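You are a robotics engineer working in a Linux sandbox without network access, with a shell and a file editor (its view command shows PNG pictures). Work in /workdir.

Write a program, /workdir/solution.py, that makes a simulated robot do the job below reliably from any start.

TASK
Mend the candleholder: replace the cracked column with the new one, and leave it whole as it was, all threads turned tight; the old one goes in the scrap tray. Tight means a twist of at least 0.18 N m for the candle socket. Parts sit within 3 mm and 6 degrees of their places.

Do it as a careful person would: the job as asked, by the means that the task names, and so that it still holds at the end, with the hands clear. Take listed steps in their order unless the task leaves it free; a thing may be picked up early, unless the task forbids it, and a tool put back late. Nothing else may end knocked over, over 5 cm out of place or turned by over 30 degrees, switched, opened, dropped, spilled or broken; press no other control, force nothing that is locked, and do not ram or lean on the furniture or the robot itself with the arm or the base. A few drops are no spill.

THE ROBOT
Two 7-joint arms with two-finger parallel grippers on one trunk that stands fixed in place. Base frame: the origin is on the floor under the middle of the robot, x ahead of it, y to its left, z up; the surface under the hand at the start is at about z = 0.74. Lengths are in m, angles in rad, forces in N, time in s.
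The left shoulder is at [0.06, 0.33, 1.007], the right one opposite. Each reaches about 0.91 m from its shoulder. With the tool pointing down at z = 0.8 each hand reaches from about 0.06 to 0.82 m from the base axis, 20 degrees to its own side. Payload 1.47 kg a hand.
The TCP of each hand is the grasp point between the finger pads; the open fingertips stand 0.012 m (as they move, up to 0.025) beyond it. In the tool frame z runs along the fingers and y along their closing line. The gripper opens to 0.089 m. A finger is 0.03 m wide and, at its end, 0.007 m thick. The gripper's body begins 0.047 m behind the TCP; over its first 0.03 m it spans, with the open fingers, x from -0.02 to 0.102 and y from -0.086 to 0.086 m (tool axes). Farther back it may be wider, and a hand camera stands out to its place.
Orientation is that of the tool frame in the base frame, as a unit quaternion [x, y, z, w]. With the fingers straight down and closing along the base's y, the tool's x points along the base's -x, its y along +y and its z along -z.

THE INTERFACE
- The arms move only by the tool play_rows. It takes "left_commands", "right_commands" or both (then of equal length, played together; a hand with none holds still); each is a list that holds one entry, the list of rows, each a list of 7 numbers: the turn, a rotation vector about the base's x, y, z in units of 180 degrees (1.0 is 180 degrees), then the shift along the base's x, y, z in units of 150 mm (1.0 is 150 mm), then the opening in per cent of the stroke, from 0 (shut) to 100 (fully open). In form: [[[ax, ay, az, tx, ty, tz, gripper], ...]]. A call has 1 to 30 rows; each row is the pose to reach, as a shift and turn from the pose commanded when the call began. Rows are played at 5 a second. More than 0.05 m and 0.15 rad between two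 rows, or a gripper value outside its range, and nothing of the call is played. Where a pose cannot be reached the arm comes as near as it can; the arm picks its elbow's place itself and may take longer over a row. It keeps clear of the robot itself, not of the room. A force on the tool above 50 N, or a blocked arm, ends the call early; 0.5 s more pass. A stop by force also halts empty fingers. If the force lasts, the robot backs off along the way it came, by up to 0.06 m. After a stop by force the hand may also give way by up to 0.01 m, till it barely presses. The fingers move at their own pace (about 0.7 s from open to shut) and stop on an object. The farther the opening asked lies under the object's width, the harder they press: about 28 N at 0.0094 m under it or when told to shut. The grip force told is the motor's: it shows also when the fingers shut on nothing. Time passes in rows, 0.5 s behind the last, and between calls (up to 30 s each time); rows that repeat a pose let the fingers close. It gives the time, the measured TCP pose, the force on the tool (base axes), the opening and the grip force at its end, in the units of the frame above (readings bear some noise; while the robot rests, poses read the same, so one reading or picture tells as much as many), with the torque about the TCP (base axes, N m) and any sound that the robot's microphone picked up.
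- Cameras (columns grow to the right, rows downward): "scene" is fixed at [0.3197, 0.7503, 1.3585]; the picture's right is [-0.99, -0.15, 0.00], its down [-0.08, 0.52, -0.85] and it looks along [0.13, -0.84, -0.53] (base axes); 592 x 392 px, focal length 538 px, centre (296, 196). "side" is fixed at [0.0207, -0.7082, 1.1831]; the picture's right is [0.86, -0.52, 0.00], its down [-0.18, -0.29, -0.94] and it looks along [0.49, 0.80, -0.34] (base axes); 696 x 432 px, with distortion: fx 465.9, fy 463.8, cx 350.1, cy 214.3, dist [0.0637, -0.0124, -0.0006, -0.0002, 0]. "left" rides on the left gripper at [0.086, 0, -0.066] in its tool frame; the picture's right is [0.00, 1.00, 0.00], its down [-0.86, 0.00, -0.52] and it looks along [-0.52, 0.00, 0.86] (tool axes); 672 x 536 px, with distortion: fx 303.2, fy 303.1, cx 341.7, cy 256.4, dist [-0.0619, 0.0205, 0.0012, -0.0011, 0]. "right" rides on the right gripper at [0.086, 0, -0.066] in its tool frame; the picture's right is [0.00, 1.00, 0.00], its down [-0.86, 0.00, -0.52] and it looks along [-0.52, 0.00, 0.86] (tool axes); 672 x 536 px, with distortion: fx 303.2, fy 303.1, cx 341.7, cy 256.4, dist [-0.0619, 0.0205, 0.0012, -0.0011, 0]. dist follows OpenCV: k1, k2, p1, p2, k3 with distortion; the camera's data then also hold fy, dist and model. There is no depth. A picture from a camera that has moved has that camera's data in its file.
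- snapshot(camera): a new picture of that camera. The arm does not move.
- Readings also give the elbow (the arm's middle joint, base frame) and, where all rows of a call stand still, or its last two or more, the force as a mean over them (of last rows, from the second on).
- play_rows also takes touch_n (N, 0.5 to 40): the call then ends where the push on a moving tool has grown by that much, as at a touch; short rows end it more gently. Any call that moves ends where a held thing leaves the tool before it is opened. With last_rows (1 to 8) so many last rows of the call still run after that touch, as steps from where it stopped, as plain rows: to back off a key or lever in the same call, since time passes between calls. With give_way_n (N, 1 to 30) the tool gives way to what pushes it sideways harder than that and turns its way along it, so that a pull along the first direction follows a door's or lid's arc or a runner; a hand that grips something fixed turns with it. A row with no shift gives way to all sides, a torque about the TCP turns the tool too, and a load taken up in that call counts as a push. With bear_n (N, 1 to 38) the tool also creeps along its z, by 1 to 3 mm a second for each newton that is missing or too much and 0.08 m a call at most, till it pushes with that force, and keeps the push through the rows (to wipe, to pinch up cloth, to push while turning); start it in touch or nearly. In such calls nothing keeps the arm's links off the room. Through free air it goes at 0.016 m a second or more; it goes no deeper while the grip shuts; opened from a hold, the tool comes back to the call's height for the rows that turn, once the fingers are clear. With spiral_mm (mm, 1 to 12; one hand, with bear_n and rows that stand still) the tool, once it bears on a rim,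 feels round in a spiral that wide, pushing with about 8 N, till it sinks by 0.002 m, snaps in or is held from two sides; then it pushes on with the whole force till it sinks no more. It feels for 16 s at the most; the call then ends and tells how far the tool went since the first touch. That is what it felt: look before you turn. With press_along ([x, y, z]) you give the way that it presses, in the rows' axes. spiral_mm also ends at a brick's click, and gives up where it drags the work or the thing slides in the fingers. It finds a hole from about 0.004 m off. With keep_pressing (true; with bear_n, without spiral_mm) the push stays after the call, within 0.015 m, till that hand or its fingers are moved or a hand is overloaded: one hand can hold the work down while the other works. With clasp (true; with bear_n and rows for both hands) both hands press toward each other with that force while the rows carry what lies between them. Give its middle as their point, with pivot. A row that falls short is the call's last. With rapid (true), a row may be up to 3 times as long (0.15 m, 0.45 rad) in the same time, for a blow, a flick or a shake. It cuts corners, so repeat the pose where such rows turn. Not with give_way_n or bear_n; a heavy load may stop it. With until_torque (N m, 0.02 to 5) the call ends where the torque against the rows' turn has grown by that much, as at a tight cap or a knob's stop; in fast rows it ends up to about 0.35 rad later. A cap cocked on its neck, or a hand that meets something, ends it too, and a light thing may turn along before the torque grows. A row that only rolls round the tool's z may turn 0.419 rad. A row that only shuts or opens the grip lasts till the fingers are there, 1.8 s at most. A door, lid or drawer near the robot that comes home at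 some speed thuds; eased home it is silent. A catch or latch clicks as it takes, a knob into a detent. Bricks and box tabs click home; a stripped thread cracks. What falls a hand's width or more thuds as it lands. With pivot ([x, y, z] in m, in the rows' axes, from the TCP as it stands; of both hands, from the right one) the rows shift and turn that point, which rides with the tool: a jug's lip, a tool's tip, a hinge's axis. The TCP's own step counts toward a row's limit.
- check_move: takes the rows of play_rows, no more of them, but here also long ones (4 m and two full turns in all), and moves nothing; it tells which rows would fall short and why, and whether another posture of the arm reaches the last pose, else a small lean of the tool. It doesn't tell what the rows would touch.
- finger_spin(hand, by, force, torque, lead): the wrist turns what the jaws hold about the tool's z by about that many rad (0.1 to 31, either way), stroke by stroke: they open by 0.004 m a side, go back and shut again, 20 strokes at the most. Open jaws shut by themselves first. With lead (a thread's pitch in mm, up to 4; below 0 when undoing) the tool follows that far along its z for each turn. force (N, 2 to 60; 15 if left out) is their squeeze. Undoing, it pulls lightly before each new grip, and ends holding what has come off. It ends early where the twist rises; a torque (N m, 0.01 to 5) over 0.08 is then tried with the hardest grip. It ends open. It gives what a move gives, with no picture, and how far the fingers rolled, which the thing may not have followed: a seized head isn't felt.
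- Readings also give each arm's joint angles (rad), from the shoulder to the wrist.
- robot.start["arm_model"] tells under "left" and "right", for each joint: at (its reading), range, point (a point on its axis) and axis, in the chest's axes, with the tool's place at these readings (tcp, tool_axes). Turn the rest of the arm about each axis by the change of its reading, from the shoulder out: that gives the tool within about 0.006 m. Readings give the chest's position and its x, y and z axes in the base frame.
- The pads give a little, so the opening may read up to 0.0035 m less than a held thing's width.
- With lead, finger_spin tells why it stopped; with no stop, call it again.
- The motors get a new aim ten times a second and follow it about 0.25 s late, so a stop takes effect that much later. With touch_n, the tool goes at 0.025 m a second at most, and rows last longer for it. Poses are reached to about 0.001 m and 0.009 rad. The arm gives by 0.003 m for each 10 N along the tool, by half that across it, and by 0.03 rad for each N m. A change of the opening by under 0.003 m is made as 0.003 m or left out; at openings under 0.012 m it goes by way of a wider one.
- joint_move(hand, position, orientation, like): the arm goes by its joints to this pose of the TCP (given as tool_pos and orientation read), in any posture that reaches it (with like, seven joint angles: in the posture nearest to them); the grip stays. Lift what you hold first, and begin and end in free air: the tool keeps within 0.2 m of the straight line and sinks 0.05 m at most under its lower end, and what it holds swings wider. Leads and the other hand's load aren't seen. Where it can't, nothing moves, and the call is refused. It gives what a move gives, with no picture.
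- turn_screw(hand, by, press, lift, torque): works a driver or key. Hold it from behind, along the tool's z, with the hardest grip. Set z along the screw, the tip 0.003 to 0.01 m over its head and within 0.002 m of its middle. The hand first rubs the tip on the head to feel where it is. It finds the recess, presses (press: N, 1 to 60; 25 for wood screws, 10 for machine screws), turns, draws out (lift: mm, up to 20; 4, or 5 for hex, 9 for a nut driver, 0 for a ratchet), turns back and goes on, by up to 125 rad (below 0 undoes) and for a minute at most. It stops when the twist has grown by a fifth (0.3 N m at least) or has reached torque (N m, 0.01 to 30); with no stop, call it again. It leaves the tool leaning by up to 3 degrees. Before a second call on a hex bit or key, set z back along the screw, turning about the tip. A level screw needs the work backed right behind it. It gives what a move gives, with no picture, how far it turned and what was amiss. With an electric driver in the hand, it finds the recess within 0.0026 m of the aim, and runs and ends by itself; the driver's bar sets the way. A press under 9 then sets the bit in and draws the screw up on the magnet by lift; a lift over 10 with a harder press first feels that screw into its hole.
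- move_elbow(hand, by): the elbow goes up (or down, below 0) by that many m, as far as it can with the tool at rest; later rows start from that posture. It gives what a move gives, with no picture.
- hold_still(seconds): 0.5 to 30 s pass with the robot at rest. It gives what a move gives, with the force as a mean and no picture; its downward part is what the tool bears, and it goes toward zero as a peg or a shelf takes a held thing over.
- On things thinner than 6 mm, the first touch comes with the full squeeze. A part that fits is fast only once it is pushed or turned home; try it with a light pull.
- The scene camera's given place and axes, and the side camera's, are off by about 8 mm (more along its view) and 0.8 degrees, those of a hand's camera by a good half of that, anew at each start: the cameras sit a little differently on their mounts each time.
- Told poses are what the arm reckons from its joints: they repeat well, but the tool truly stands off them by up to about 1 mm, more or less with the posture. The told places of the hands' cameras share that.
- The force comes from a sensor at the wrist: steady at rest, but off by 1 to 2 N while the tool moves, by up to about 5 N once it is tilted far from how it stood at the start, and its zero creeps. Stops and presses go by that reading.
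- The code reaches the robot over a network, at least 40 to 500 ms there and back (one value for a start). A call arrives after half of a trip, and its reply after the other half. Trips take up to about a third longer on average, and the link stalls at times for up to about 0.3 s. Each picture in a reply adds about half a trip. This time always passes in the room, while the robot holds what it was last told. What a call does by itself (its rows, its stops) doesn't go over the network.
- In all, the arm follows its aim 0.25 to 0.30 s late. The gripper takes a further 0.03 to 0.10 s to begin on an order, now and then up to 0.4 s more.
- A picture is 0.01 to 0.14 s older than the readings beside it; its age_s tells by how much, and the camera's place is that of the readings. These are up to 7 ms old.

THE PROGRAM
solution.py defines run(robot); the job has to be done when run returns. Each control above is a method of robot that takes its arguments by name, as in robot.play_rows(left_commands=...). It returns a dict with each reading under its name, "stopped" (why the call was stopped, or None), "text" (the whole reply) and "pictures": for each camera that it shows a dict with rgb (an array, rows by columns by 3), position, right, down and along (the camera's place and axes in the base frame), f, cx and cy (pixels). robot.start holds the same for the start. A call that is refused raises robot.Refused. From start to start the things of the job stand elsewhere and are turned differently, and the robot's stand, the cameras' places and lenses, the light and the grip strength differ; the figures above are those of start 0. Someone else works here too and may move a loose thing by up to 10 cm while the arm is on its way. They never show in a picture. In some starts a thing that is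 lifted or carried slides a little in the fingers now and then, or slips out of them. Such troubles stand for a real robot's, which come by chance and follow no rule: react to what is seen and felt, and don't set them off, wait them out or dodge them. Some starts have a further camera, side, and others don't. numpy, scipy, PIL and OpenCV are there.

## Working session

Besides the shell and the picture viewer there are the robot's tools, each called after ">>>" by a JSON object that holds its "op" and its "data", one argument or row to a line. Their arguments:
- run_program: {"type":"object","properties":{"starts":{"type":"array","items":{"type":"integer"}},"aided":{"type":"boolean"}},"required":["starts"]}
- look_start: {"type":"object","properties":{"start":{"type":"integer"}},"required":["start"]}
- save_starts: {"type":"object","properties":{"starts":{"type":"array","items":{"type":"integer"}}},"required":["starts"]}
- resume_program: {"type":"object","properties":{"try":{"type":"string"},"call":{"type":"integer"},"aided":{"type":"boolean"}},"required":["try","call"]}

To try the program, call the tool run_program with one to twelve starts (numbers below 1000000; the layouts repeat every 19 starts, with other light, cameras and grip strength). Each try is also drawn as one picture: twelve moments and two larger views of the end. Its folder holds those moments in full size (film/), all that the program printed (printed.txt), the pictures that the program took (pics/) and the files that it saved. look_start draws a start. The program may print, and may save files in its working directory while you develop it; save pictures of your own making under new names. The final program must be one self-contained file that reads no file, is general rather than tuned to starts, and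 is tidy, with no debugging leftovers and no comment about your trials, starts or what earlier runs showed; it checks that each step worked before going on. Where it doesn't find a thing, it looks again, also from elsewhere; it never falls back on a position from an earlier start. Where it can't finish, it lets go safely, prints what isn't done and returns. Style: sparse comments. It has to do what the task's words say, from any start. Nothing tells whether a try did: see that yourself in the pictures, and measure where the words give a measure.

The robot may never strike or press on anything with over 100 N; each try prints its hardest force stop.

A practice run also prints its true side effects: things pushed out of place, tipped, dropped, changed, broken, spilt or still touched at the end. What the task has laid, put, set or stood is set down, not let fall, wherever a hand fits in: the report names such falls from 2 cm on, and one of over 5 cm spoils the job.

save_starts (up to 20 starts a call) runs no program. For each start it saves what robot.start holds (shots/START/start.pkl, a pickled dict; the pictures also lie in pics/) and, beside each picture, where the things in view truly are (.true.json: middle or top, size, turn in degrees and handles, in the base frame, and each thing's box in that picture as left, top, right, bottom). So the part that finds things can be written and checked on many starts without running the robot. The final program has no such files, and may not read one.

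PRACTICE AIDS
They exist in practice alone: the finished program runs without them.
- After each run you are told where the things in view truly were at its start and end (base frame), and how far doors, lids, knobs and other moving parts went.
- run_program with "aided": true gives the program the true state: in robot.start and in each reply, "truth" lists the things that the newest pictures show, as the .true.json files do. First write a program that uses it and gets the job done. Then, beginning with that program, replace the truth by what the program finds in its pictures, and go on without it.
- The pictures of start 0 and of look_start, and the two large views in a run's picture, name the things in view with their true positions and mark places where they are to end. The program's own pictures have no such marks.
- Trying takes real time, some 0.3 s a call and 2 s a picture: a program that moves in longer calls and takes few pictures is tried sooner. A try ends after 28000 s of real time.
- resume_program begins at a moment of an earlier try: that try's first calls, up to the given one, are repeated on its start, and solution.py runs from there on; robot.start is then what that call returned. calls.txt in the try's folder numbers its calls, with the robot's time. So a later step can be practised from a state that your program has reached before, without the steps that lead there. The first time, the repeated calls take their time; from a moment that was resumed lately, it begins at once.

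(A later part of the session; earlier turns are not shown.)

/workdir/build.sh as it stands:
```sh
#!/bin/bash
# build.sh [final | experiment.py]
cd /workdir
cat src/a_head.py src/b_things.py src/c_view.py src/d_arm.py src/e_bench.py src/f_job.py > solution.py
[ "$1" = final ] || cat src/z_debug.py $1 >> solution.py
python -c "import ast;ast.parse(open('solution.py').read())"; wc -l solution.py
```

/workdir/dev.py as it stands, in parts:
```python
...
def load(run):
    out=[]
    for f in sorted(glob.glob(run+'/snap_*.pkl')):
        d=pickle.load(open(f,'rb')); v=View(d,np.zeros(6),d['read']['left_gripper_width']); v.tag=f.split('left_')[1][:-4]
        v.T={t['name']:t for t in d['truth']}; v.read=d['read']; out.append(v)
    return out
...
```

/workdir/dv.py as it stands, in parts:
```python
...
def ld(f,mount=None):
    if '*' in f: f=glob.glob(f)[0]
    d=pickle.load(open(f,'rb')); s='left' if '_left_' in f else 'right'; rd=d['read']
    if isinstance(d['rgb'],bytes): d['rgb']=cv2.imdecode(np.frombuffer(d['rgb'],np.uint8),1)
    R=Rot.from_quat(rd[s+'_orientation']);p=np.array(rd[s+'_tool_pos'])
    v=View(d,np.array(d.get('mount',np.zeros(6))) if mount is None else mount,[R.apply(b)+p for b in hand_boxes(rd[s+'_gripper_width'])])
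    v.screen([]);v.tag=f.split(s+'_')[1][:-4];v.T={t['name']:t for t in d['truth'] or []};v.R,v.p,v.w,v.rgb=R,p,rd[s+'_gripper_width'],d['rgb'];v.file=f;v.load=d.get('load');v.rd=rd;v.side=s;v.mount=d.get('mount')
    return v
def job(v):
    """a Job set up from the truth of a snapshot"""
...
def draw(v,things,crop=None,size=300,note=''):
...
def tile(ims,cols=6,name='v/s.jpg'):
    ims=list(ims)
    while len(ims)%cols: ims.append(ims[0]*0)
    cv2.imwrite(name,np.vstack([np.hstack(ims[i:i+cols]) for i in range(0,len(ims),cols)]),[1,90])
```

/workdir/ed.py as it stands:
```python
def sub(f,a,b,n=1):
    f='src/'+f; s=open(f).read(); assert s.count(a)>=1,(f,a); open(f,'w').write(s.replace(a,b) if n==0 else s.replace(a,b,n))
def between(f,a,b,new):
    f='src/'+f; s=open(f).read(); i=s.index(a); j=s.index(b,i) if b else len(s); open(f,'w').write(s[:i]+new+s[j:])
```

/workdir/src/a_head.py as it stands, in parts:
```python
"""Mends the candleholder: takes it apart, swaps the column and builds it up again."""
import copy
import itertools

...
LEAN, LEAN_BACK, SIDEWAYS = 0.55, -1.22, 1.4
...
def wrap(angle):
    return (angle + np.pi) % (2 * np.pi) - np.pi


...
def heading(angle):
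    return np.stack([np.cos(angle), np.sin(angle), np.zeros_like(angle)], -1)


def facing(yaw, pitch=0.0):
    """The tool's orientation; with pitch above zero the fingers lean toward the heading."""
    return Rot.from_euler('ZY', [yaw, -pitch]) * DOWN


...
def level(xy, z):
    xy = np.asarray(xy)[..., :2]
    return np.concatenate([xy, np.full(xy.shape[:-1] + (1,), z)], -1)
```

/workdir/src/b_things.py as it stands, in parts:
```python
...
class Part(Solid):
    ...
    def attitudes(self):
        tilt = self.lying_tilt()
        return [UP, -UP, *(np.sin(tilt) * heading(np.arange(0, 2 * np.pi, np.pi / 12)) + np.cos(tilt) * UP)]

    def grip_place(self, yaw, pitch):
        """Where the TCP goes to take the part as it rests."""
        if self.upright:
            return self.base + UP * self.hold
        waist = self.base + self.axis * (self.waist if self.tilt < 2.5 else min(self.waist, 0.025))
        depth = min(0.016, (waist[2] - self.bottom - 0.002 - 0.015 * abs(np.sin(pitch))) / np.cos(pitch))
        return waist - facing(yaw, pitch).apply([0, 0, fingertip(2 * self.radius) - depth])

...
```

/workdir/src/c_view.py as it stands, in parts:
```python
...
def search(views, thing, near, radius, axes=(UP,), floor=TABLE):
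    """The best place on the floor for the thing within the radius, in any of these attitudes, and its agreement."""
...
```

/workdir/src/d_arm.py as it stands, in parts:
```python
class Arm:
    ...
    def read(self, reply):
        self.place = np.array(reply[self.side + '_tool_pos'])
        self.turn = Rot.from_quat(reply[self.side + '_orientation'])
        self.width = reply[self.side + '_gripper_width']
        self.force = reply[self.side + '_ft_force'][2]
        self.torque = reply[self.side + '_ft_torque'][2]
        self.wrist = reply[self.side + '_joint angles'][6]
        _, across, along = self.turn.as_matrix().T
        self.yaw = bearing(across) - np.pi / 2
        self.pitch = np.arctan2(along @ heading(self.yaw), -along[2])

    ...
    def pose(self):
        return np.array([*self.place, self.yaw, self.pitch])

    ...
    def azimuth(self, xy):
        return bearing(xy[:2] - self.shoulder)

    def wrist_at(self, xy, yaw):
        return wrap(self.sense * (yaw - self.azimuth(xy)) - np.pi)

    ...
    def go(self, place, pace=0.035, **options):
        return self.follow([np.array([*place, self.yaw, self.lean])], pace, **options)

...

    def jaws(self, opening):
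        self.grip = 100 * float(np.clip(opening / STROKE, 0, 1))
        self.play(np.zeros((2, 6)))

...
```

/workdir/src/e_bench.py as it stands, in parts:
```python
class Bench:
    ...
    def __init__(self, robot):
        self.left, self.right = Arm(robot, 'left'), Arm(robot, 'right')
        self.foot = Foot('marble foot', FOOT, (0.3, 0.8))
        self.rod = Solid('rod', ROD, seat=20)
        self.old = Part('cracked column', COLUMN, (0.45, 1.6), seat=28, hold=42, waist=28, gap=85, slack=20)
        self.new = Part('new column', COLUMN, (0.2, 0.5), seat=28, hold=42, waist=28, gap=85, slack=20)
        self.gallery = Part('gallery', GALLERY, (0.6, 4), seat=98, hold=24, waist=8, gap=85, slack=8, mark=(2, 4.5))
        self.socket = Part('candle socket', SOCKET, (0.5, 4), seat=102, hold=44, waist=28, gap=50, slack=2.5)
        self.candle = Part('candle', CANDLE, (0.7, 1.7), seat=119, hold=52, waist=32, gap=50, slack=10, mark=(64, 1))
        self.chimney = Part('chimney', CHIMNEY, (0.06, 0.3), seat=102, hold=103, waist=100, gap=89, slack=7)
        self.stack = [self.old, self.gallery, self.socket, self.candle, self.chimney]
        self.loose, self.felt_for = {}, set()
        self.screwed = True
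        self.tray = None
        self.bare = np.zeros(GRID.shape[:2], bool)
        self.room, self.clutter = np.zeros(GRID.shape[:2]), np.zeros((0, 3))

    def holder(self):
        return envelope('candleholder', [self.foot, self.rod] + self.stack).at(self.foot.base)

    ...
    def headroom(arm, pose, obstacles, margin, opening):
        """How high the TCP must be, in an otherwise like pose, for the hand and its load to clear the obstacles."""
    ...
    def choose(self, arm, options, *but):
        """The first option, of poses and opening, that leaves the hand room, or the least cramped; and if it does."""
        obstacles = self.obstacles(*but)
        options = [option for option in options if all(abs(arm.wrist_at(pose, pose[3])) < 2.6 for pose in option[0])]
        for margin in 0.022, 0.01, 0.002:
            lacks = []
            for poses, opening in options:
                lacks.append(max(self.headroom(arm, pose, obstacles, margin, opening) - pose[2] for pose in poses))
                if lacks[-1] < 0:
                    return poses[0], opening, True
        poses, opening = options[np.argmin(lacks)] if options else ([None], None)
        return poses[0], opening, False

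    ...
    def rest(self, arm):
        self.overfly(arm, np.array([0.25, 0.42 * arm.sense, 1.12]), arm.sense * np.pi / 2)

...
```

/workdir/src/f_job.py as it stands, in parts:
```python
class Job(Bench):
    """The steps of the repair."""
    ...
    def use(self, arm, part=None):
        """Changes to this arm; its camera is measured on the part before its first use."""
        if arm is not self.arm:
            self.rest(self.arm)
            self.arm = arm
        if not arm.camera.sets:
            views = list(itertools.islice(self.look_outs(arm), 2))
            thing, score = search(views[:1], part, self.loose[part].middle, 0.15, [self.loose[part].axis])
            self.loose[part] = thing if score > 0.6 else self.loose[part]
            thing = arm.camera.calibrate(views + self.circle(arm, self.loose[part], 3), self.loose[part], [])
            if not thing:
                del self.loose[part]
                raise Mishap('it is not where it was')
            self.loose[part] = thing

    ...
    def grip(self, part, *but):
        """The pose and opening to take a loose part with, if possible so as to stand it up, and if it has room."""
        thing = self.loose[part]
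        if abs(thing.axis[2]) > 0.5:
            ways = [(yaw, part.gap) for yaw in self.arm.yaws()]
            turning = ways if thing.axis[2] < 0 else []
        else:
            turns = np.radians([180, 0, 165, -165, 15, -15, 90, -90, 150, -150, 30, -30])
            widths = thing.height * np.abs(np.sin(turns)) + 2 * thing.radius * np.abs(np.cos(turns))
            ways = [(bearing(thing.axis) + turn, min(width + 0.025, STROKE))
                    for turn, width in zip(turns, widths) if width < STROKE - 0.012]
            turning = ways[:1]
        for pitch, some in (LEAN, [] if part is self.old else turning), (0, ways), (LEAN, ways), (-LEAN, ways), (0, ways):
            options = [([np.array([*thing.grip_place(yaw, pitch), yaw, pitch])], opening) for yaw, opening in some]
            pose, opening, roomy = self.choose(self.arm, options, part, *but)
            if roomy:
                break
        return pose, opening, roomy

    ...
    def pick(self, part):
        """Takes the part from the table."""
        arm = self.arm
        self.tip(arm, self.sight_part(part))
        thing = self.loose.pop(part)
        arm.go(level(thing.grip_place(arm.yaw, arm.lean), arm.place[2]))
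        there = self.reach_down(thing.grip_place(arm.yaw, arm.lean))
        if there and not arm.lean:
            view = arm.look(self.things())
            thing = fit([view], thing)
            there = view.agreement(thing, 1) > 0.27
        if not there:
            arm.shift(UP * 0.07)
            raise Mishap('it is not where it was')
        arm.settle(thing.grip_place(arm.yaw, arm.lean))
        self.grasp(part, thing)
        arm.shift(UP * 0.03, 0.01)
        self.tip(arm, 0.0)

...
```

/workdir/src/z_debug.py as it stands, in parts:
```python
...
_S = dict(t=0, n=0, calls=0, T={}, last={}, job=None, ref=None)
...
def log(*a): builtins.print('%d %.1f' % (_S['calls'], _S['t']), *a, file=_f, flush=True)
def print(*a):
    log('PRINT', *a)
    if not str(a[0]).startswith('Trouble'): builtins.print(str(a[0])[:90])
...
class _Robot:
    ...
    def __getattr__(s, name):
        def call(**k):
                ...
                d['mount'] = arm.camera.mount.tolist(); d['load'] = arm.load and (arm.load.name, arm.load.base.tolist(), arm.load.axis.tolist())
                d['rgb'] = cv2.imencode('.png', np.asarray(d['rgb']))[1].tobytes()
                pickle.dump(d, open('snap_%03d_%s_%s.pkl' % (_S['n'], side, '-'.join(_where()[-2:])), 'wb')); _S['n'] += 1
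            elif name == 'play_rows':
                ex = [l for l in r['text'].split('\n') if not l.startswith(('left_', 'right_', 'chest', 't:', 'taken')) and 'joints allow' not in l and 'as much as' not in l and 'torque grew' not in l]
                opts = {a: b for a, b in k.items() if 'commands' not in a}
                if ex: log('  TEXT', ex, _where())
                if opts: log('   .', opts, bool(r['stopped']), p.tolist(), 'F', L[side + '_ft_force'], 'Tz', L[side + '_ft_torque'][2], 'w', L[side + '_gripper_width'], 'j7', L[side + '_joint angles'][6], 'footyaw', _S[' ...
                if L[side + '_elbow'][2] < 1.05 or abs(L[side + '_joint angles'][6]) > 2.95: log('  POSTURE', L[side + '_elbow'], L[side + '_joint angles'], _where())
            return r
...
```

```bash
cd /workdir && cat > lg1.sh <<'E'
#!/bin/bash
# lg1.sh RUN START [lines] [width] [pattern]
grep -E "${5:-SLID|CHOSE|PUT|Traceback|SEATED|DROP|PRINT|MOVED|TEXT|POSTURE|ident|REFUSED|Error|insp .* False|foot False}" runs/$1_start$2/log.txt | grep -v -E "MOVED candle socket.*'unscrew'|is mended|tumbled|SLID.*'tip'|MOVED.*\['assemble'(, 'jaws')?\]|thud" | sed -e "s/; the commanded pose is now the measured one//" -e "s/'//g" -e 's/array//g' -e 's/np.float64//g' -e 's/00000000000[0-9]*//g' -e 's/  */ /g' | cut -c1-${4:-160} | head -${3:-40}
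E
chmod +x lg1.sh; ./lg1.sh 021 41 22; echo; ./lg1.sh 021 43 24; echo; ./lg1.sh 021 37 60 130 'DROP|PRINT|PUT|POSTURE|TEXT'; echo;  ./lg1.sh 021 42 60 130 'DROP|PRINT|PUT|POSTURE|TEXT'
```

```text
159 284.8 DROP new column [0.475, 0.149, 0.845] -> [0.503, 0.204, 0.765] tilt 105 off foot 0.218
170 317.3 ident new column True (([0.5 , 0.2 , 0.77]), ([ 0.46, 0.86, -0.24]), ([-0.5, -0.3, 0.6])) true tilt 105 38
171 321.8 CHOSE [0.5 0.2 0.77 4.22 0.55] j7 1.4 ((0.0798), False) [sight_part, grip]
183 343.3 MOVED new column [0.496, 0.465, 0.765] -> [0.49, 0.464, 0.765] -130.0 tilt 105 hand [0.4965, 0.458, 0.7729] [park, set_down, release, jaws]
192 356.9 ident new column True (([0.49, 0.46, 0.77]), ([-0.06, 0.97, -0.24]), ([0.4, 0.1, 0.6])) true tilt 105 44
193 361.8 CHOSE [0.49 0.46 0.77 4.78 0.55] j7 1.3 ((0.0798), True) [sight_part, grip]
203 381.3 CHOSE [ 0.53 0.45 0.76 1.99 -1.22] j7 -1.4 (0.072, True) [park, turning_spot]
211 402.4 PUT new column pitch -1.22 [0. 0. 1.] 0 [0.2619, 0.119, 1.0649]
217 411.1 POSTURE [0.262, 0.114, 1.0392] [-2.143, -1.463, 1.569, 2.072, 1.471, 1.52, -2.642] [fetch, pick, reach_down, go]
219 412.3 POSTURE [0.2609, 0.1129, 1.0389] [-2.142, -1.463, 1.571, 2.072, 1.471, 1.518, -2.641] [fetch, pick, settle, go]
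220 413.3 POSTURE [0.2621, 0.1139, 1.0391] [-2.143, -1.461, 1.571, 2.072, 1.471, 1.518, -2.644] [fetch, pick, settle, go]
221 414.2 POSTURE [0.2621, 0.114, 1.0402] [-2.145, -1.456, 1.573, 2.072, 1.475, 1.52, -2.646] [fetch, pick, settle, go]
222 415.7 POSTURE [0.2621, 0.114, 1.0402] [-2.143, -1.456, 1.573, 2.073, 1.475, 1.52, -2.646] [fetch, pick, grasp, jaws]
225 422.5 POSTURE [-0.02, 0.0462, 1.044] [-1.14, -1.531, 1.075, 2.14, 1.25, 1.958, -1.784] [assemble, assemble, travel]
226 423.7 POSTURE [-0.0268, 0.0481, 1.0439] [-1.112, -1.529, 1.082, 2.119, 1.262, 1.958, -1.735] [assemble, assemble, travel]
228 424.9 POSTURE [-0.0279, 0.0481, 1.0439] [-1.112, -1.527, 1.082, 2.121, 1.271, 1.955, -1.731] [assemble, assemble, settle, go]
229 427.9 POSTURE [-0.0432, 0.0518, 1.0331] [-1.051, -1.545, 1.204, 2.197, 1.326, 1.85, -1.717] [assemble, assemble, go]
230 429.1 POSTURE [-0.0432, 0.0518, 1.0331] [-1.051, -1.545, 1.206, 2.194, 1.328, 1.85, -1.716] [assemble, assemble, settle, go]
231 430.1 POSTURE [-0.0441, 0.052, 1.033] [-1.047, -1.546, 1.206, 2.199, 1.328, 1.848, -1.714] [assemble, assemble, settle, go]
232 431.0 POSTURE [-0.0419, 0.0519, 1.036] [-1.052, -1.538, 1.208, 2.201, 1.332, 1.848, -1.721] [assemble, assemble, settle, go]
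233 433.2 TEXT ["left hand out of reach, approached as far as the arm can: row 8 (row 8: the arm would meet the robots body; short by 0.007 m and 0.0 rad)"] [as
233 433.2 POSTURE [-0.0461, 0.052, 1.0231] [-1.038, -1.573, 1.257, 2.231, 1.384, 1.826, -1.721] [assemble, assemble, push_home, shift]

26 58.6 TEXT [stopped in row 16 (left hand): the held thing left the tool] [fetch, take_off, draw_off, shift]
27 59.9 PRINT Trouble with the chimney: it is not in the fingers.
128 234.4 TEXT [stopped in row 6 (left hand): the held thing left the tool] [fetch, take_off, draw_off, shift]
129 235.7 PRINT Trouble with the candle socket: it is not in the fingers.
149 267.3 PRINT Trouble with the candle socket: it did not come off cleanly.
286 505.5 DROP new column [0.402, 0.249, 0.879] -> [0.452, 0.362, 0.765] tilt 105 off foot 0.212
297 532.3 ident new column True (([0.45, 0.36, 0.77]), ([-0.08, -0.97, -0.24]), ([-0.9, 1.1, 0.6])) true tilt 105 59
298 536.8 CHOSE [0.45 0.37 0.77 1.49 0.55] j7 -1.7 ((0.0798), False) [sight_part, grip]
303 547.8 MOVED new column [0.452, 0.362, 0.765] -> [0.456, 0.362, 0.764] -174.0 tilt 105 hand [0.4523, 0.3698, 0.7829] [fetch, pick, reach_down, go]
304 549.1 PRINT Trouble with the new column: it is not where it was.
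315 578.1 ident new column True (([0.46, 0.36, 0.77]), ([-0.15, -0.96, -0.24]), ([-0.2, 1.1, 1.6])) true tilt 105 64
316 582.4 CHOSE [0.46 0.37 0.77 1.42 0.55] j7 -1.8 ((0.0798), False) [sight_part, grip]
322 594.6 PRINT Trouble with the new column: it is not where it was.
333 624.3 ident new column True (([0.46, 0.36, 0.77]), ([-0.13, -0.96, -0.24]), ([-0.9, 0.6, 1.6])) true tilt 105 69
334 628.7 CHOSE [0.46 0.37 0.77 1.43 0.55] j7 -1.8 ((0.0798), False) [sight_part, grip]
340 640.9 PRINT Trouble with the new column: it is not where it was.
351 669.4 ident new column True (([0.46, 0.36, 0.77]), ([-0.14, -0.96, -0.24]), ([-0.7, 1.4, 1.6])) true tilt 105 74
352 674.0 CHOSE [0.46 0.37 0.77 1.43 0.55] j7 -1.8 ((0.0798), False) [sight_part, grip]
358 686.4 PRINT Trouble with the new column: it is not where it was.
369 716.7 ident new column True (([0.46, 0.37, 0.77]), ([-0.14, -0.96, -0.24]), ([-0.5, 1.4, 1.6])) true tilt 105 79
370 721.3 CHOSE [0.46 0.37 0.77 1.42 0.55] j7 -1.8 ((0.0798), False) [sight_part, grip]
376 733.7 PRINT Trouble with the new column: it is not where it was.
387 763.0 ident new column True (([0.46, 0.37, 0.77]), ([-0.14, -0.96, -0.24]), ([-0. , 0.9, 1.6])) true tilt 105 84
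388 767.6 CHOSE [0.46 0.37 0.77 1.42 0.55] j7 -1.8 ((0.0798), False) [sight_part, grip]

168 338.1 DROP new column [0.592, 0.253, 0.86] -> [0.485, 0.214, 0.765] tilt 105 off foot 0.150
240 501.6 PUT new column pitch -1.22 [0. 0. 1.] 0 [0.1709, 0.3691, 1.28]
274 561.6 DROP gallery [0.498, 0.059, 0.821] -> [0.475, -0.005, 0.748] tilt 0 off foot 0.221
322 651.2 DROP candle socket [0.462, 0.098, 0.825] -> [0.453, 0.097, 0.755] tilt 90 off foot 0.182
375 759.3 PUT candle socket pitch -0.93 [0. 0. 1.] 0 [0.1701, 0.1649, 1.2289]
442 876.3 PRINT The candle socket took a twist of 0.45 N m.
459 907.7 POSTURE [0.1892, 0.0621, 1.0169] [-1.843, -1.543, 1.546, 1.518, 0.733, 1.274, 1.274] [assemble, tip]
460 909.1 POSTURE [0.1892, 0.0621, 1.0169] [-1.843, -1.541, 1.546, 1.518, 0.733, 1.274, 1.272] [assemble, jaws]
461 911.5 POSTURE [0.1892, 0.0621, 1.0169] [-1.843, -1.541, 1.546, 1.518, 0.733, 1.274, 1.272] [assemble]
461 911.5 DROP candle [0.652, 0.245, 0.884] -> [0.65, 0.244, 0.751] tilt 91 off foot 0.089
510 1009.8 PUT candle pitch -1.04 [0. 0. 1.] 0 [0.1289, 0.2, 1.2662]
548 1074.1 DROP chimney [0.448, 0.142, 0.895] -> [0.409, 0.082, 0.77] tilt 97 off foot 0.232
599 1221.1 PUT chimney pitch -1.14 [0. 0. 1.] 0 [0.099, 0.24, 1.2878]

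162 329.8 DROP new column [0.479, 0.053, 0.845] -> [0.475, 0.018, 0.765] tilt 105 off foot 0.164
192 407.7 PUT new column pitch -1.22 [0. 0. 1.] 0 [0.108, 0.3519, 1.3001]
229 473.7 DROP gallery [0.291, 0.086, 0.862] -> [0.201, 0.001, 0.748] tilt 180 off foot 0.240
257 535.0 PUT gallery pitch -1.22 [ 0.47 -0.81 0.34] 0 [0.125, 0.3699, 1.295]
299 607.9 DROP candle socket [0.471, 0.207, 0.878] -> [0.429, 0.215, 0.754] tilt 90 off foot 0.074
368 740.8 PUT candle socket pitch -0.93 [0. 0. 1.] 0 [0.1689, 0.1701, 1.2331]
434 852.9 PRINT The candle socket took a twist of 0.37 N m.
452 883.4 DROP candle [0.435, 0.04, 0.835] -> [0.43, 0.037, 0.751] tilt 91 off foot 0.126
483 946.1 PUT candle pitch -1.04 [0. 0. 1.] 0 [0.1401, 0.338, 1.2941]
518 1001.7 DROP chimney [0.458, 0.253, 0.895] -> [0.451, 0.292, 0.77] tilt 97 off foot 0.151
550 1094.0 PUT chimney pitch -1.13 [0. 0. 1.] 0 [0.096, 0.3241, 1.3021]
```

```bash
cd /workdir && sed -n '/^297 /,/^304 /p' runs/021_start43/log.txt | cut -c1-220; sed -n '/^316 /,/^322 /p' runs/021_start43/log.txt | cut -c1-220; cat > t34.py <<'E'
from dv import *
ims=[]
for n in (60,61,65,66):
    v=ld(f'runs/021_start43/snap_{n:03d}_*'); J=job(v); print(v.tag, v.p, v.R.as_euler('ZYX'), v.w)
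    g,s=search([v],J.new,(.456,.362),.05,J.new.attitudes())
    ims.append(draw(v,[g] if g else [J.holder()],crop=1,size=380))
tile(ims,4)
E
python t34.py
```

```text
297 532.3   ident new column True (array([0.45, 0.36, 0.77]), array([-0.08, -0.97, -0.24]), array([-0.9,  1.1,  0.6])) true tilt 105 59
297 532.3   found new column loose
298 536.8   CHOSE [0.45 0.37 0.77 1.49 0.55] j7 -1.7 (np.float64(0.07980000000000001), False) ['sight_part', 'grip']
303 547.8   MOVED new column [0.452, 0.362, 0.765] -> [0.456, 0.362, 0.764] -174.0 tilt 105 hand [0.4523, 0.3698, 0.7829] ['fetch', 'pick', 'reach_down', 'go']
303 547.8    . {'touch_n': 5} True [0.4523, 0.3698, 0.7829] F [0.6, -0.6, 1.0] Tz 0.01 w 0.0889 j7 -0.241 footyaw -73.0 ['fetch', 'pick', 'reach_down', 'go']
304 549.1 PRINT Trouble with the new column: it is not where it was.
316 582.4   CHOSE [0.46 0.37 0.77 1.42 0.55] j7 -1.8 (np.float64(0.07980000000000001), False) ['sight_part', 'grip']
321 593.3    . {'touch_n': 5} True [0.4572, 0.369, 0.7813] F [0.2, -0.2, 1.2] Tz 0.0 w 0.0889 j7 -0.297 footyaw -73.0 ['fetch', 'pick', 'reach_down', 'go']
322 594.6 PRINT Trouble with the new column: it is not where it was.
pick-sight_part [0.45 0.37 0.84] [-0.09 -0.    3.14] 0.0846
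find-nearby [0.45 0.37 1.05] [-1.57  0.   -3.14] 0.0889
pick-sight_part [0.46 0.37 0.84] [-0.15  0.    3.14] 0.0846
find-nearby [0.46 0.37 1.05] [-1.57  0.    3.14] 0.0889
```

View /workdir/v/s.jpg

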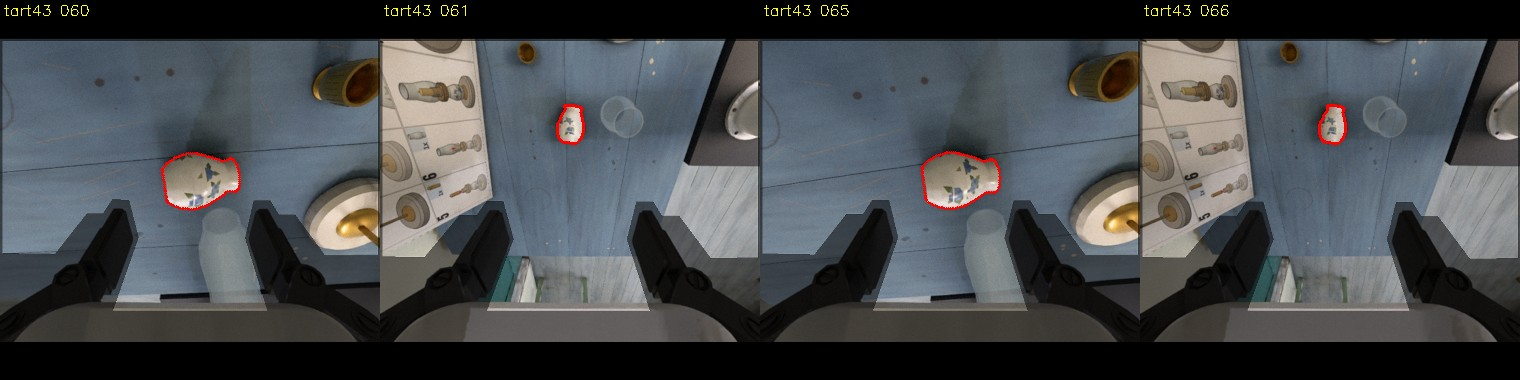

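```bash
cd /workdir && python - <<'E'
exec(open('ed.py').read())
sub('b_things.py',"        depth = min(0.016,","        across = heading(yaw + np.pi / 2)\n        waist = waist + (self.middle - waist) @ across * across\n        depth = min(0.016,")
between('f_job.py',"        for pitch, some in (LEAN, []","        return pose, opening, roomy",'''        for pitch, some in (LEAN, [] if part is self.old else turning), (0, ways), (LEAN, ways), (-LEAN, ways):
            options = [([np.array([*thing.grip_place(yaw, pitch), yaw, pitch])], opening) for yaw, opening in some]
            choices.append(self.choose(self.arm, options, part, *but))
            if choices[-1][2]:
                return choices[-1]
        return choices[1]
''')
sub('f_job.py',"        return choices[1]\n        return pose, opening, roomy\n","        return choices[1]\n")
sub('f_job.py',"        thing = self.loose[part]\n        if abs(thing.axis[2]) > 0.5:\n            ways","        thing, choices = self.loose[part], []\n        if abs(thing.axis[2]) > 0.5:\n            ways")
sub('e_bench.py',"""                lacks.append(max(self.headroom(arm, pose, obstacles, margin, opening) - pose[2] for pose in poses))
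""","""                lack = max(self.headroom(arm, pose, obstacles, margin, opening) - pose[2] for pose in poses)
                lacks.append(lack + sum(np.abs(wrap(poses[0] - pose) * [1, 1, 0, 0.1, 0.1]).max() < 0.02 for pose in self.blocked))
""")
sub('e_bench.py',"        self.loose, self.felt_for = {}, set()\n","        self.loose, self.felt_for, self.blocked = {}, set(), []\n")
sub('f_job.py',"""        if there and not arm.lean:
""","""        if not there:
            self.blocked.append(arm.pose)
        elif not arm.lean:
""")
E
cat > x6.py <<'E'
def experiment(robot):
    J = Job(robot); a = J.left
    def show(): L = _S['last']; builtins.print(L['t'], L['left_tool_pos'], L['left_orientation'], L['left_joint angles'], L['left_elbow'])
    show()
    for _ in range(2):
        r = robot.move_elbow(hand='left', by=0.3); show(); builtins.print([l for l in r['text'].split('\n') if not l.startswith(('left_', 'right_', 'chest', 't:'))])
E
./build.sh x6.py
```

```text
1335 solution.py
```

>>> {"op": "resume_program", "data": {
  "try": "021_start41",
  "call": 211,
  "aided": true
}}

```text
start 41: the program ran to its end; ended at 406 s after 2 calls; force stops 0; side effects: none; picture: runs/022_start41/film.png
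truly, at the start (base frame, m): marble foot middle [0.363, 0.036, 0.796], turned -96.0 degrees; new column middle [0.483, 0.146, 0.775], turned 120.0 degrees; brass gallery middle [0.363, 0.036, 0.846], turned -96.0 degrees; beeswax stub middle [0.363, 0.036, 0.889], turned -96.0 degrees; glass chimney middle [0.363, 0.036, 0.902], turned -96.0 degrees; candle socket middle [0.363, 0.036, 0.862], turned -96.0 degrees; cracked column middle [0.363, 0.036, 0.803], turned -96.0 degrees; lamp scrap top [0.385, -0.131, 0.744], turned -152.0 degrees; scrap tray middle [0.385, -0.131, 0.754], turned -152.0 degrees
truly, at the end (base frame, m): marble foot middle [0.364, 0.036, 0.796], turned -96.0 degrees; new column middle [0.53, 0.443, 0.775], turned -52.0 degrees; brass gallery middle [0.32, 0.368, 0.748], turned -21.0 degrees; beeswax stub middle [0.529, -0.016, 0.77], turned -97.0 degrees; glass chimney middle [0.336, 0.209, 0.8], turned -96.0 degrees; candle socket middle [0.448, 0.304, 0.76], turned -77.0 degrees; cracked column middle [0.385, -0.134, 0.779], turned -97.0 degrees; lamp scrap top [0.385, -0.131, 0.744], turned -152.0 degrees; leaflet middle [0.749, 0.074, 0.873], turned -77.0 degrees
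402.4 [0.5282, 0.4474, 0.8713] [0.838, -0.546, -0.002, -0.002] [-2.157, -1.405, 1.375, 2.023, 1.332, 1.667, -2.222] [0.262, 0.119, 1.0649]
404.4 [0.5282, 0.447, 0.8704] [0.838, -0.546, -0.001, -0.002] [-2.45, -0.284, 2.166, 2.128, 0.302, 0.873, -1.62] [0.1728, 0.2929, 1.28]
['left hand out of reach, approached as far as the arm can: row 1']
405.6 [0.5281, 0.4479, 0.8706] [0.838, -0.546, -0.001, -0.002] [-2.791, -0.199, 2.525, 2.135, 0.148, 0.848, -1.508] [0.1639, 0.324, 1.2859]
['left hand out of reach, approached as far as the arm can: row 1']
t 405.6 calls 2 pics 0 cpu 0
```

```bash
cd /workdir && python - <<'E'
import pickle,glob
d=pickle.load(open(glob.glob('shots/*/start.pkl')[0],'rb'))
m=d['arm_model']
for s in 'left','right':
    print([ (j['range']) for j in (m[s]['joints'] if 'joints' in m[s] else m[s]) if isinstance(j,dict)] or m[s])
E
grep -h POSTURE runs/016*/log.txt | wc -l
cat > x6.py <<'E'
def experiment(robot):
    J = Job(robot); a = J.left
    def show(): L = _S['last']; builtins.print(L['t'], L['left_tool_pos'], L['left_orientation'], L['left_joint angles'], L['left_elbow'])
    a.go(level(a.place, 1.05)); show()
    r = robot.joint_move(hand='left', position=a.place.tolist(), orientation=facing(a.yaw).as_quat().tolist(), like=[-a.azimuth(a.place), 0, 0, 2, 0, 1, a.wrist_at(a.place, a.yaw)]); a.read(r); show()
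    builtins.print([l for l in r['text'].split('\n') if not l.startswith(('left_', 'right_', 'chest', 't:'))])
    for p in (.36, .04, .95), (.6, .15, .9), (.3, .5, .95):
        a.go(p); show()
E
./build.sh x6.py
```

```text
{'at': [1.23255, -0.56601, -0.48381, 1.89019, -0.25517, 1.75737, -2.37382], 'range': [[-3.05433, 3.05433], [-2.02458, 2.05949], [-3.05433, 3.05433], [-0.05236, 3.15905], [-3.05433, 3.05433], [-1.65806, 3.10669], [-3.05433, 3.05433]], 'point': [[0.06, 0.33, 0.0], [0.06, 0.33, 0.0], [0.0079, 0.4782, 0.2473], [0.0439, 0.4493, 0.2722], [0.29, 0.2397, 0.4095], [0.29, 0.2397, 0.4095], [0.3447, 0.1869, 0.3125]], 'axis': [[0.0, 0.0, -1.0], [0.9434, 0.3318, 0.0], [0.1779, -0.5058, -0.8441], [0.7048, 0.6641, -0.2495], [-0.7079, 0.6815, -0.1856], [0.6938, 0.7202, -0.0016], [0.001, 0.0012, 1.0]], 'slides': [False, False, False, False, False, False, False], 'tcp': [0.3445, 0.1867, 0.1627], 'tool_axes': [[-1.0, -0.001, 0.001], [-0.001, 1.0, -0.0012], [-0.001, -0.0012, -1.0]]}
{'at': [0.99013, -0.39811, -0.33109, 2.04971, -0.12723, 1.47114, -2.44503], 'range': [[-3.05433, 3.05433], [-2.02458, 2.05949], [-3.05433, 3.05433], [-0.05236, 3.15905], [-3.05433, 3.05433], [-1.65806, 3.10669], [-3.05433, 3.05433]], 'point': [[0.06, -0.33, 0.0], [0.06, -0.33, 0.0], [-0.0023, -0.425, 0.2701], [0.0371, -0.3961, 0.2893], [0.3107, -0.1802, 0.3318], [0.3107, -0.1802, 0.3318], [0.3691, -0.1315, 0.2348]], 'axis': [[0.0, 0.0, 1.0], [-0.8361, 0.5485, 0.0], [-0.2127, -0.3241, 0.9218], [-0.6264, 0.7693, 0.126], [0.7636, 0.638, -0.0994], [-0.6412, 0.7674, -0.0003], [0.0003, -0.0002, -1.0]], 'slides': [False, False, False, False, False, False, False], 'tcp': [0.3691, -0.1315, 0.085], 'tool_axes': [[-1.0, 0.0005, -0.0003], [0.0005, 1.0, -0.0002], [0.0003, -0.0002, -1.0]]}
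0
1337 solution.py
```

>>> {"op": "resume_program", "data": {
  "try": "021_start41",
  "call": 211,
  "aided": true
}}

```text
start 41: the program ran to its end; ended at 417 s after 5 calls; force stops 0; side effects: none; picture: runs/023_start41/film.png
truly, at the start (base frame, m): marble foot middle [0.363, 0.036, 0.796], turned -96.0 degrees; new column middle [0.483, 0.146, 0.775], turned 120.0 degrees; brass gallery middle [0.363, 0.036, 0.846], turned -96.0 degrees; beeswax stub middle [0.363, 0.036, 0.889], turned -96.0 degrees; glass chimney middle [0.363, 0.036, 0.902], turned -96.0 degrees; candle socket middle [0.363, 0.036, 0.862], turned -96.0 degrees; cracked column middle [0.363, 0.036, 0.803], turned -96.0 degrees; lamp scrap top [0.385, -0.131, 0.744], turned -152.0 degrees; scrap tray middle [0.385, -0.131, 0.754], turned -152.0 degrees
truly, at the end (base frame, m): marble foot middle [0.364, 0.036, 0.796], turned -96.0 degrees; new column middle [0.53, 0.443, 0.775], turned -52.0 degrees; brass gallery middle [0.32, 0.368, 0.748], turned -21.0 degrees; beeswax stub middle [0.529, -0.016, 0.77], turned -97.0 degrees; glass chimney middle [0.336, 0.209, 0.8], turned -96.0 degrees; candle socket middle [0.448, 0.304, 0.76], turned -77.0 degrees; cracked column middle [0.385, -0.134, 0.779], turned -97.0 degrees; lamp scrap top [0.385, -0.131, 0.744], turned -152.0 degrees
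404.7 [0.5277, 0.4479, 1.0498] [0.838, -0.546, 0.002, 0.0] [-2.267, -1.168, 1.119, 1.696, 1.087, 1.927, -2.161] [0.2629, 0.1598, 1.1432]
407.7 [0.5281, 0.4483, 1.0495] [0.837, -0.547, -0.001, 0.003] [-0.375, 0.014, 0.127, 1.787, 0.0, 1.346, -1.405] [0.1152, 0.3439, 1.2991]
[]
411.1 [0.3594, 0.0393, 0.9501] [0.838, -0.546, 0.001, -0.002] [0.0, -0.213, 0.735, 2.258, 0.159, 1.044, -0.511] [0.036, 0.2949, 1.302]
413.6 [0.6004, 0.1508, 0.9002] [0.838, -0.546, 0.0, -0.002] [-0.117, 0.438, 0.515, 1.719, -0.248, 1.047, -0.672] [0.2281, 0.324, 1.2532]
417.2 [0.2995, 0.4996, 0.9504] [0.838, -0.545, 0.002, 0.001] [-0.627, -0.607, 0.007, 2.632, 0.007, 1.119, -1.778] [-0.04, 0.2569, 1.2782]
t 417.2 calls 5 pics 0 cpu 0
```

```bash
cd /workdir && python - <<'E'
exec(open('ed.py').read())
sub('d_arm.py',"""        self.wrist = reply[self.side + '_joint angles'][6]
""","""        joints = reply[self.side + '_joint angles']
        self.wrist, self.bent = joints[6], abs(joints[2]) > 1.6 or abs(joints[4]) > 0.7
""")
sub('d_arm.py',"    def jaws(self",'''    def unbend(self):
        """Brings the elbow back over the line from the shoulder to the hand, which has to be in free air."""
        like = [-self.sense * self.azimuth(self.place), 0, 0, 2, 0, 1, self.wrist_at(self.place, self.yaw)]
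        self.read(self.robot.joint_move(hand=self.side, position=self.place.tolist(), like=[*map(float, like)],
                                        orientation=facing(self.yaw).as_quat().tolist()))

    def jaws(self''')
sub('f_job.py',"""            self.arm = arm
        if not arm.camera.sets:""","""            self.arm = arm
        elif arm.bent:
            self.rest(arm)
            with contextlib.suppress(arm.robot.Refused):
                arm.unbend()
        if not arm.camera.sets:""")
sub('a_head.py',"import copy\n","import contextlib\nimport copy\n")
E
echo "_trace(Arm, 'unbend', lambda s, r: log('  POSTURE unbent', _S['last']['left_joint angles']))" >> src/z_debug.py
sed -i "s/if L\[side + '_elbow'\]\[2\] < 1.05 or abs(L\[side + '_joint angles'\]\[6\]) > 2.95: log/if (L[side + '_elbow'][2] < 1.05 or abs(L[side + '_joint angles'][6]) > 2.95) and 'travel' in _where(): log/" src/z_debug.py
./build.sh x5.py
```

```text
1361 solution.py
```

>>> {"op": "run_program", "data": {
  "starts": [41,43,44,45,46,47],
  "aided": true
}}

```text
start 41: the program ran to its end; ended at 1214 s after 639 calls; force stops 0; side effects: none; picture: runs/024_start41/film.png
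truly, at the start (base frame, m): marble foot middle [0.363, 0.036, 0.796], turned -96.0 degrees; new column middle [0.483, 0.146, 0.775], turned 120.0 degrees; brass gallery middle [0.363, 0.036, 0.846], turned -96.0 degrees; beeswax stub middle [0.363, 0.036, 0.889], turned -96.0 degrees; glass chimney middle [0.363, 0.036, 0.902], turned -96.0 degrees; candle socket middle [0.363, 0.036, 0.862], turned -96.0 degrees; cracked column middle [0.363, 0.036, 0.803], turned -96.0 degrees; lamp scrap top [0.385, -0.131, 0.744], turned -152.0 degrees; scrap tray middle [0.385, -0.131, 0.754], turned -152.0 degrees
truly, at the end (base frame, m): marble foot middle [0.364, 0.036, 0.796], turned -97.0 degrees; new column middle [0.364, 0.036, 0.803], turned -24.0 degrees; brass gallery middle [0.365, 0.036, 0.846], turned -6.0 degrees; beeswax stub middle [0.365, 0.036, 0.889], turned 65.0 degrees; glass chimney middle [0.365, 0.036, 0.902], turned 127.0 degrees; candle socket middle [0.364, 0.036, 0.862], turned 67.0 degrees; cracked column middle [0.388, -0.129, 0.779], turned -97.0 degrees; lamp scrap top [0.385, -0.131, 0.744], turned -152.0 degrees
The candle socket took a twist of 0.33 N m.
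The candleholder is mended.
t 1213.8 calls 639 pics 140 cpu 141

start 43: the program ran to its end; ended at 1238 s after 639 calls; force stops 0; side effects: none; picture: runs/024_start43/film.png
truly, at the start (base frame, m): marble foot middle [0.372, 0.162, 0.796], turned -82.0 degrees; new column middle [0.448, 0.004, 0.775], turned -127.0 degrees; brass gallery middle [0.372, 0.162, 0.846], turned -82.0 degrees; beeswax stub middle [0.372, 0.162, 0.889], turned -82.0 degrees; glass chimney middle [0.372, 0.162, 0.902], turned -82.0 degrees; candle socket middle [0.372, 0.162, 0.862], turned -82.0 degrees; cracked column middle [0.372, 0.162, 0.803], turned -82.0 degrees; lamp scrap top [0.38, -0.17, 0.744], turned -90.0 degrees; scrap tray middle [0.38, -0.17, 0.754], turned -90.0 degrees; leaflet middle [0.74, 0.337, 0.873], turned -98.0 degrees
truly, at the end (base frame, m): marble foot middle [0.372, 0.163, 0.796], turned -81.0 degrees; new column middle [0.372, 0.163, 0.803], turned -165.0 degrees; brass gallery middle [0.371, 0.163, 0.846], turned -172.0 degrees; beeswax stub middle [0.372, 0.163, 0.889], turned 122.0 degrees; glass chimney middle [0.371, 0.164, 0.902], turned 112.0 degrees; candle socket middle [0.372, 0.163, 0.862], turned 18.0 degrees; cracked column middle [0.38, -0.176, 0.779], turned -81.0 degrees; lamp scrap top [0.38, -0.17, 0.744], turned -90.0 degrees
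The candle socket took a twist of 0.33 N m.
The candleholder is mended.
t 1238.1 calls 639 pics 137 cpu 97

start 44: the program ran to its end; ended at 1123 s after 607 calls; force stops 0; side effects: none; picture: runs/024_start44/film.png
truly, at the start (base frame, m): marble foot middle [0.586, 0.256, 0.796], turned -122.0 degrees; new column middle [0.448, 0.124, 0.775], turned 161.0 degrees; brass gallery middle [0.586, 0.256, 0.846], turned -122.0 degrees; beeswax stub middle [0.586, 0.256, 0.889], turned -122.0 degrees; glass chimney middle [0.586, 0.256, 0.902], turned -122.0 degrees; candle socket middle [0.586, 0.256, 0.862], turned -122.0 degrees; cracked column middle [0.586, 0.256, 0.803], turned -122.0 degrees; lamp scrap top [0.48, -0.17, 0.744], turned -90.0 degrees; scrap tray middle [0.48, -0.17, 0.754], turned -90.0 degrees
truly, at the end (base frame, m): marble foot middle [0.586, 0.256, 0.796], turned -109.0 degrees; new column middle [0.587, 0.256, 0.803], turned 89.0 degrees; brass gallery middle [0.585, 0.256, 0.846], turned 162.0 degrees; beeswax stub middle [0.586, 0.256, 0.889], turned 84.0 degrees; glass chimney middle [0.586, 0.257, 0.902], turned -156.0 degrees; candle socket middle [0.586, 0.256, 0.862], turned 152.0 degrees; cracked column middle [0.48, -0.172, 0.779], turned -121.0 degrees; lamp scrap top [0.48, -0.17, 0.744], turned -90.0 degrees
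The candle socket took a twist of 0.42 N m.
The candleholder is mended.
t 1123.3 calls 607 pics 122 cpu 82

start 45: the program ran to its end; ended at 1044 s after 524 calls; force stops 0; side effects: none; picture: runs/024_start45/film.png
truly, at the start (base frame, m): marble foot middle [0.505, 0.253, 0.796], turned -77.0 degrees; new column middle [0.59, -0.052, 0.775], turned 115.0 degrees; brass gallery middle [0.505, 0.253, 0.846], turned -77.0 degrees; beeswax stub middle [0.505, 0.253, 0.889], turned -77.0 degrees; glass chimney middle [0.505, 0.253, 0.902], turned -77.0 degrees; candle socket middle [0.505, 0.253, 0.862], turned -77.0 degrees; cracked column middle [0.505, 0.253, 0.803], turned -77.0 degrees; lamp scrap top [0.53, -0.22, 0.744], turned -90.0 degrees; scrap tray middle [0.53, -0.22, 0.754], turned -90.0 degrees
truly, at the end (base frame, m): marble foot middle [0.506, 0.253, 0.796], turned -77.0 degrees; new column middle [0.506, 0.253, 0.803], turned 96.0 degrees; brass gallery middle [0.506, 0.253, 0.846], turned -11.0 degrees; beeswax stub middle [0.623, 0.126, 0.77], turned -77.0 degrees; glass chimney middle [0.415, 0.4, 0.8], turned -92.0 degrees; candle socket middle [0.423, 0.226, 0.755], turned 17.0 degrees; cracked column middle [0.532, -0.216, 0.779], turned -75.0 degrees
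Stopped: too many mishaps with the candle socket. Not done:
t 1044.2 calls 524 pics 131 cpu 75

start 46: the program ran to its end; ended at 690 s after 254 calls; force stops 0; side effects: none; picture: runs/024_start46/film.png
truly, at the start (base frame, m): marble foot middle [0.539, 0.045, 0.796], turned -117.0 degrees; new column middle [0.35, -0.089, 0.775], turned 76.0 degrees; brass gallery middle [0.539, 0.045, 0.846], turned -117.0 degrees; beeswax stub middle [0.539, 0.045, 0.889], turned -117.0 degrees; glass chimney middle [0.539, 0.045, 0.902], turned -117.0 degrees; candle socket middle [0.539, 0.045, 0.862], turned -117.0 degrees; cracked column middle [0.539, 0.045, 0.803], turned -117.0 degrees; lamp scrap top [0.43, -0.27, 0.744], turned -90.0 degrees; scrap tray middle [0.43, -0.27, 0.754], turned -90.0 degrees
truly, at the end (base frame, m): marble foot middle [0.539, 0.044, 0.796], turned -117.0 degrees; new column middle [0.671, 0.062, 0.765], turned -107.0 degrees; brass gallery middle [0.481, -0.111, 0.748], turned -116.0 degrees; beeswax stub middle [0.592, 0.209, 0.77], turned -117.0 degrees; glass chimney middle [0.401, 0.147, 0.8], turned -118.0 degrees; candle socket middle [0.479, 0.273, 0.76], turned 153.0 degrees; cracked column middle [0.429, -0.299, 0.769], turned -26.0 degrees; lamp scrap top [0.43, -0.272, 0.744], turned -90.0 degrees; scrap tray middle [0.43, -0.272, 0.754], turned -90.0 degrees
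Stopped: the new column is not to be seen within reach. Not done:
t 690.0 calls 254 pics 65 cpu 227

start 47: the program ran to its end; ended at 1060 s after 559 calls; force stops 0; side effects: none; picture: runs/024_start47/film.png
truly, at the start (base frame, m): marble foot middle [0.517, 0.265, 0.796], turned -85.0 degrees; new column middle [0.297, 0.14, 0.775], turned -10.0 degrees; brass gallery middle [0.517, 0.265, 0.846], turned -85.0 degrees; beeswax stub middle [0.517, 0.265, 0.889], turned -85.0 degrees; glass chimney middle [0.517, 0.265, 0.902], turned -85.0 degrees; candle socket middle [0.517, 0.265, 0.862], turned -85.0 degrees; cracked column middle [0.517, 0.265, 0.803], turned -85.0 degrees; lamp scrap top [0.374, -0.063, 0.744], turned 71.0 degrees; scrap tray middle [0.374, -0.063, 0.754], turned 71.0 degrees
truly, at the end (base frame, m): marble foot middle [0.517, 0.266, 0.796], turned -80.0 degrees; new column middle [0.517, 0.265, 0.803], turned -150.0 degrees; brass gallery middle [0.517, 0.265, 0.846], turned -155.0 degrees; beeswax stub middle [0.517, 0.265, 0.889], turned -170.0 degrees; glass chimney middle [0.516, 0.265, 0.902], turned 115.0 degrees; candle socket middle [0.517, 0.266, 0.862], turned 42.0 degrees; cracked column middle [0.376, -0.066, 0.779], turned -100.0 degrees; lamp scrap top [0.374, -0.063, 0.744], turned 71.0 degrees
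The candle socket took a twist of 0.46 N m.
The candleholder is mended.
t 1060.3 calls 559 pics 112 cpu 65
```

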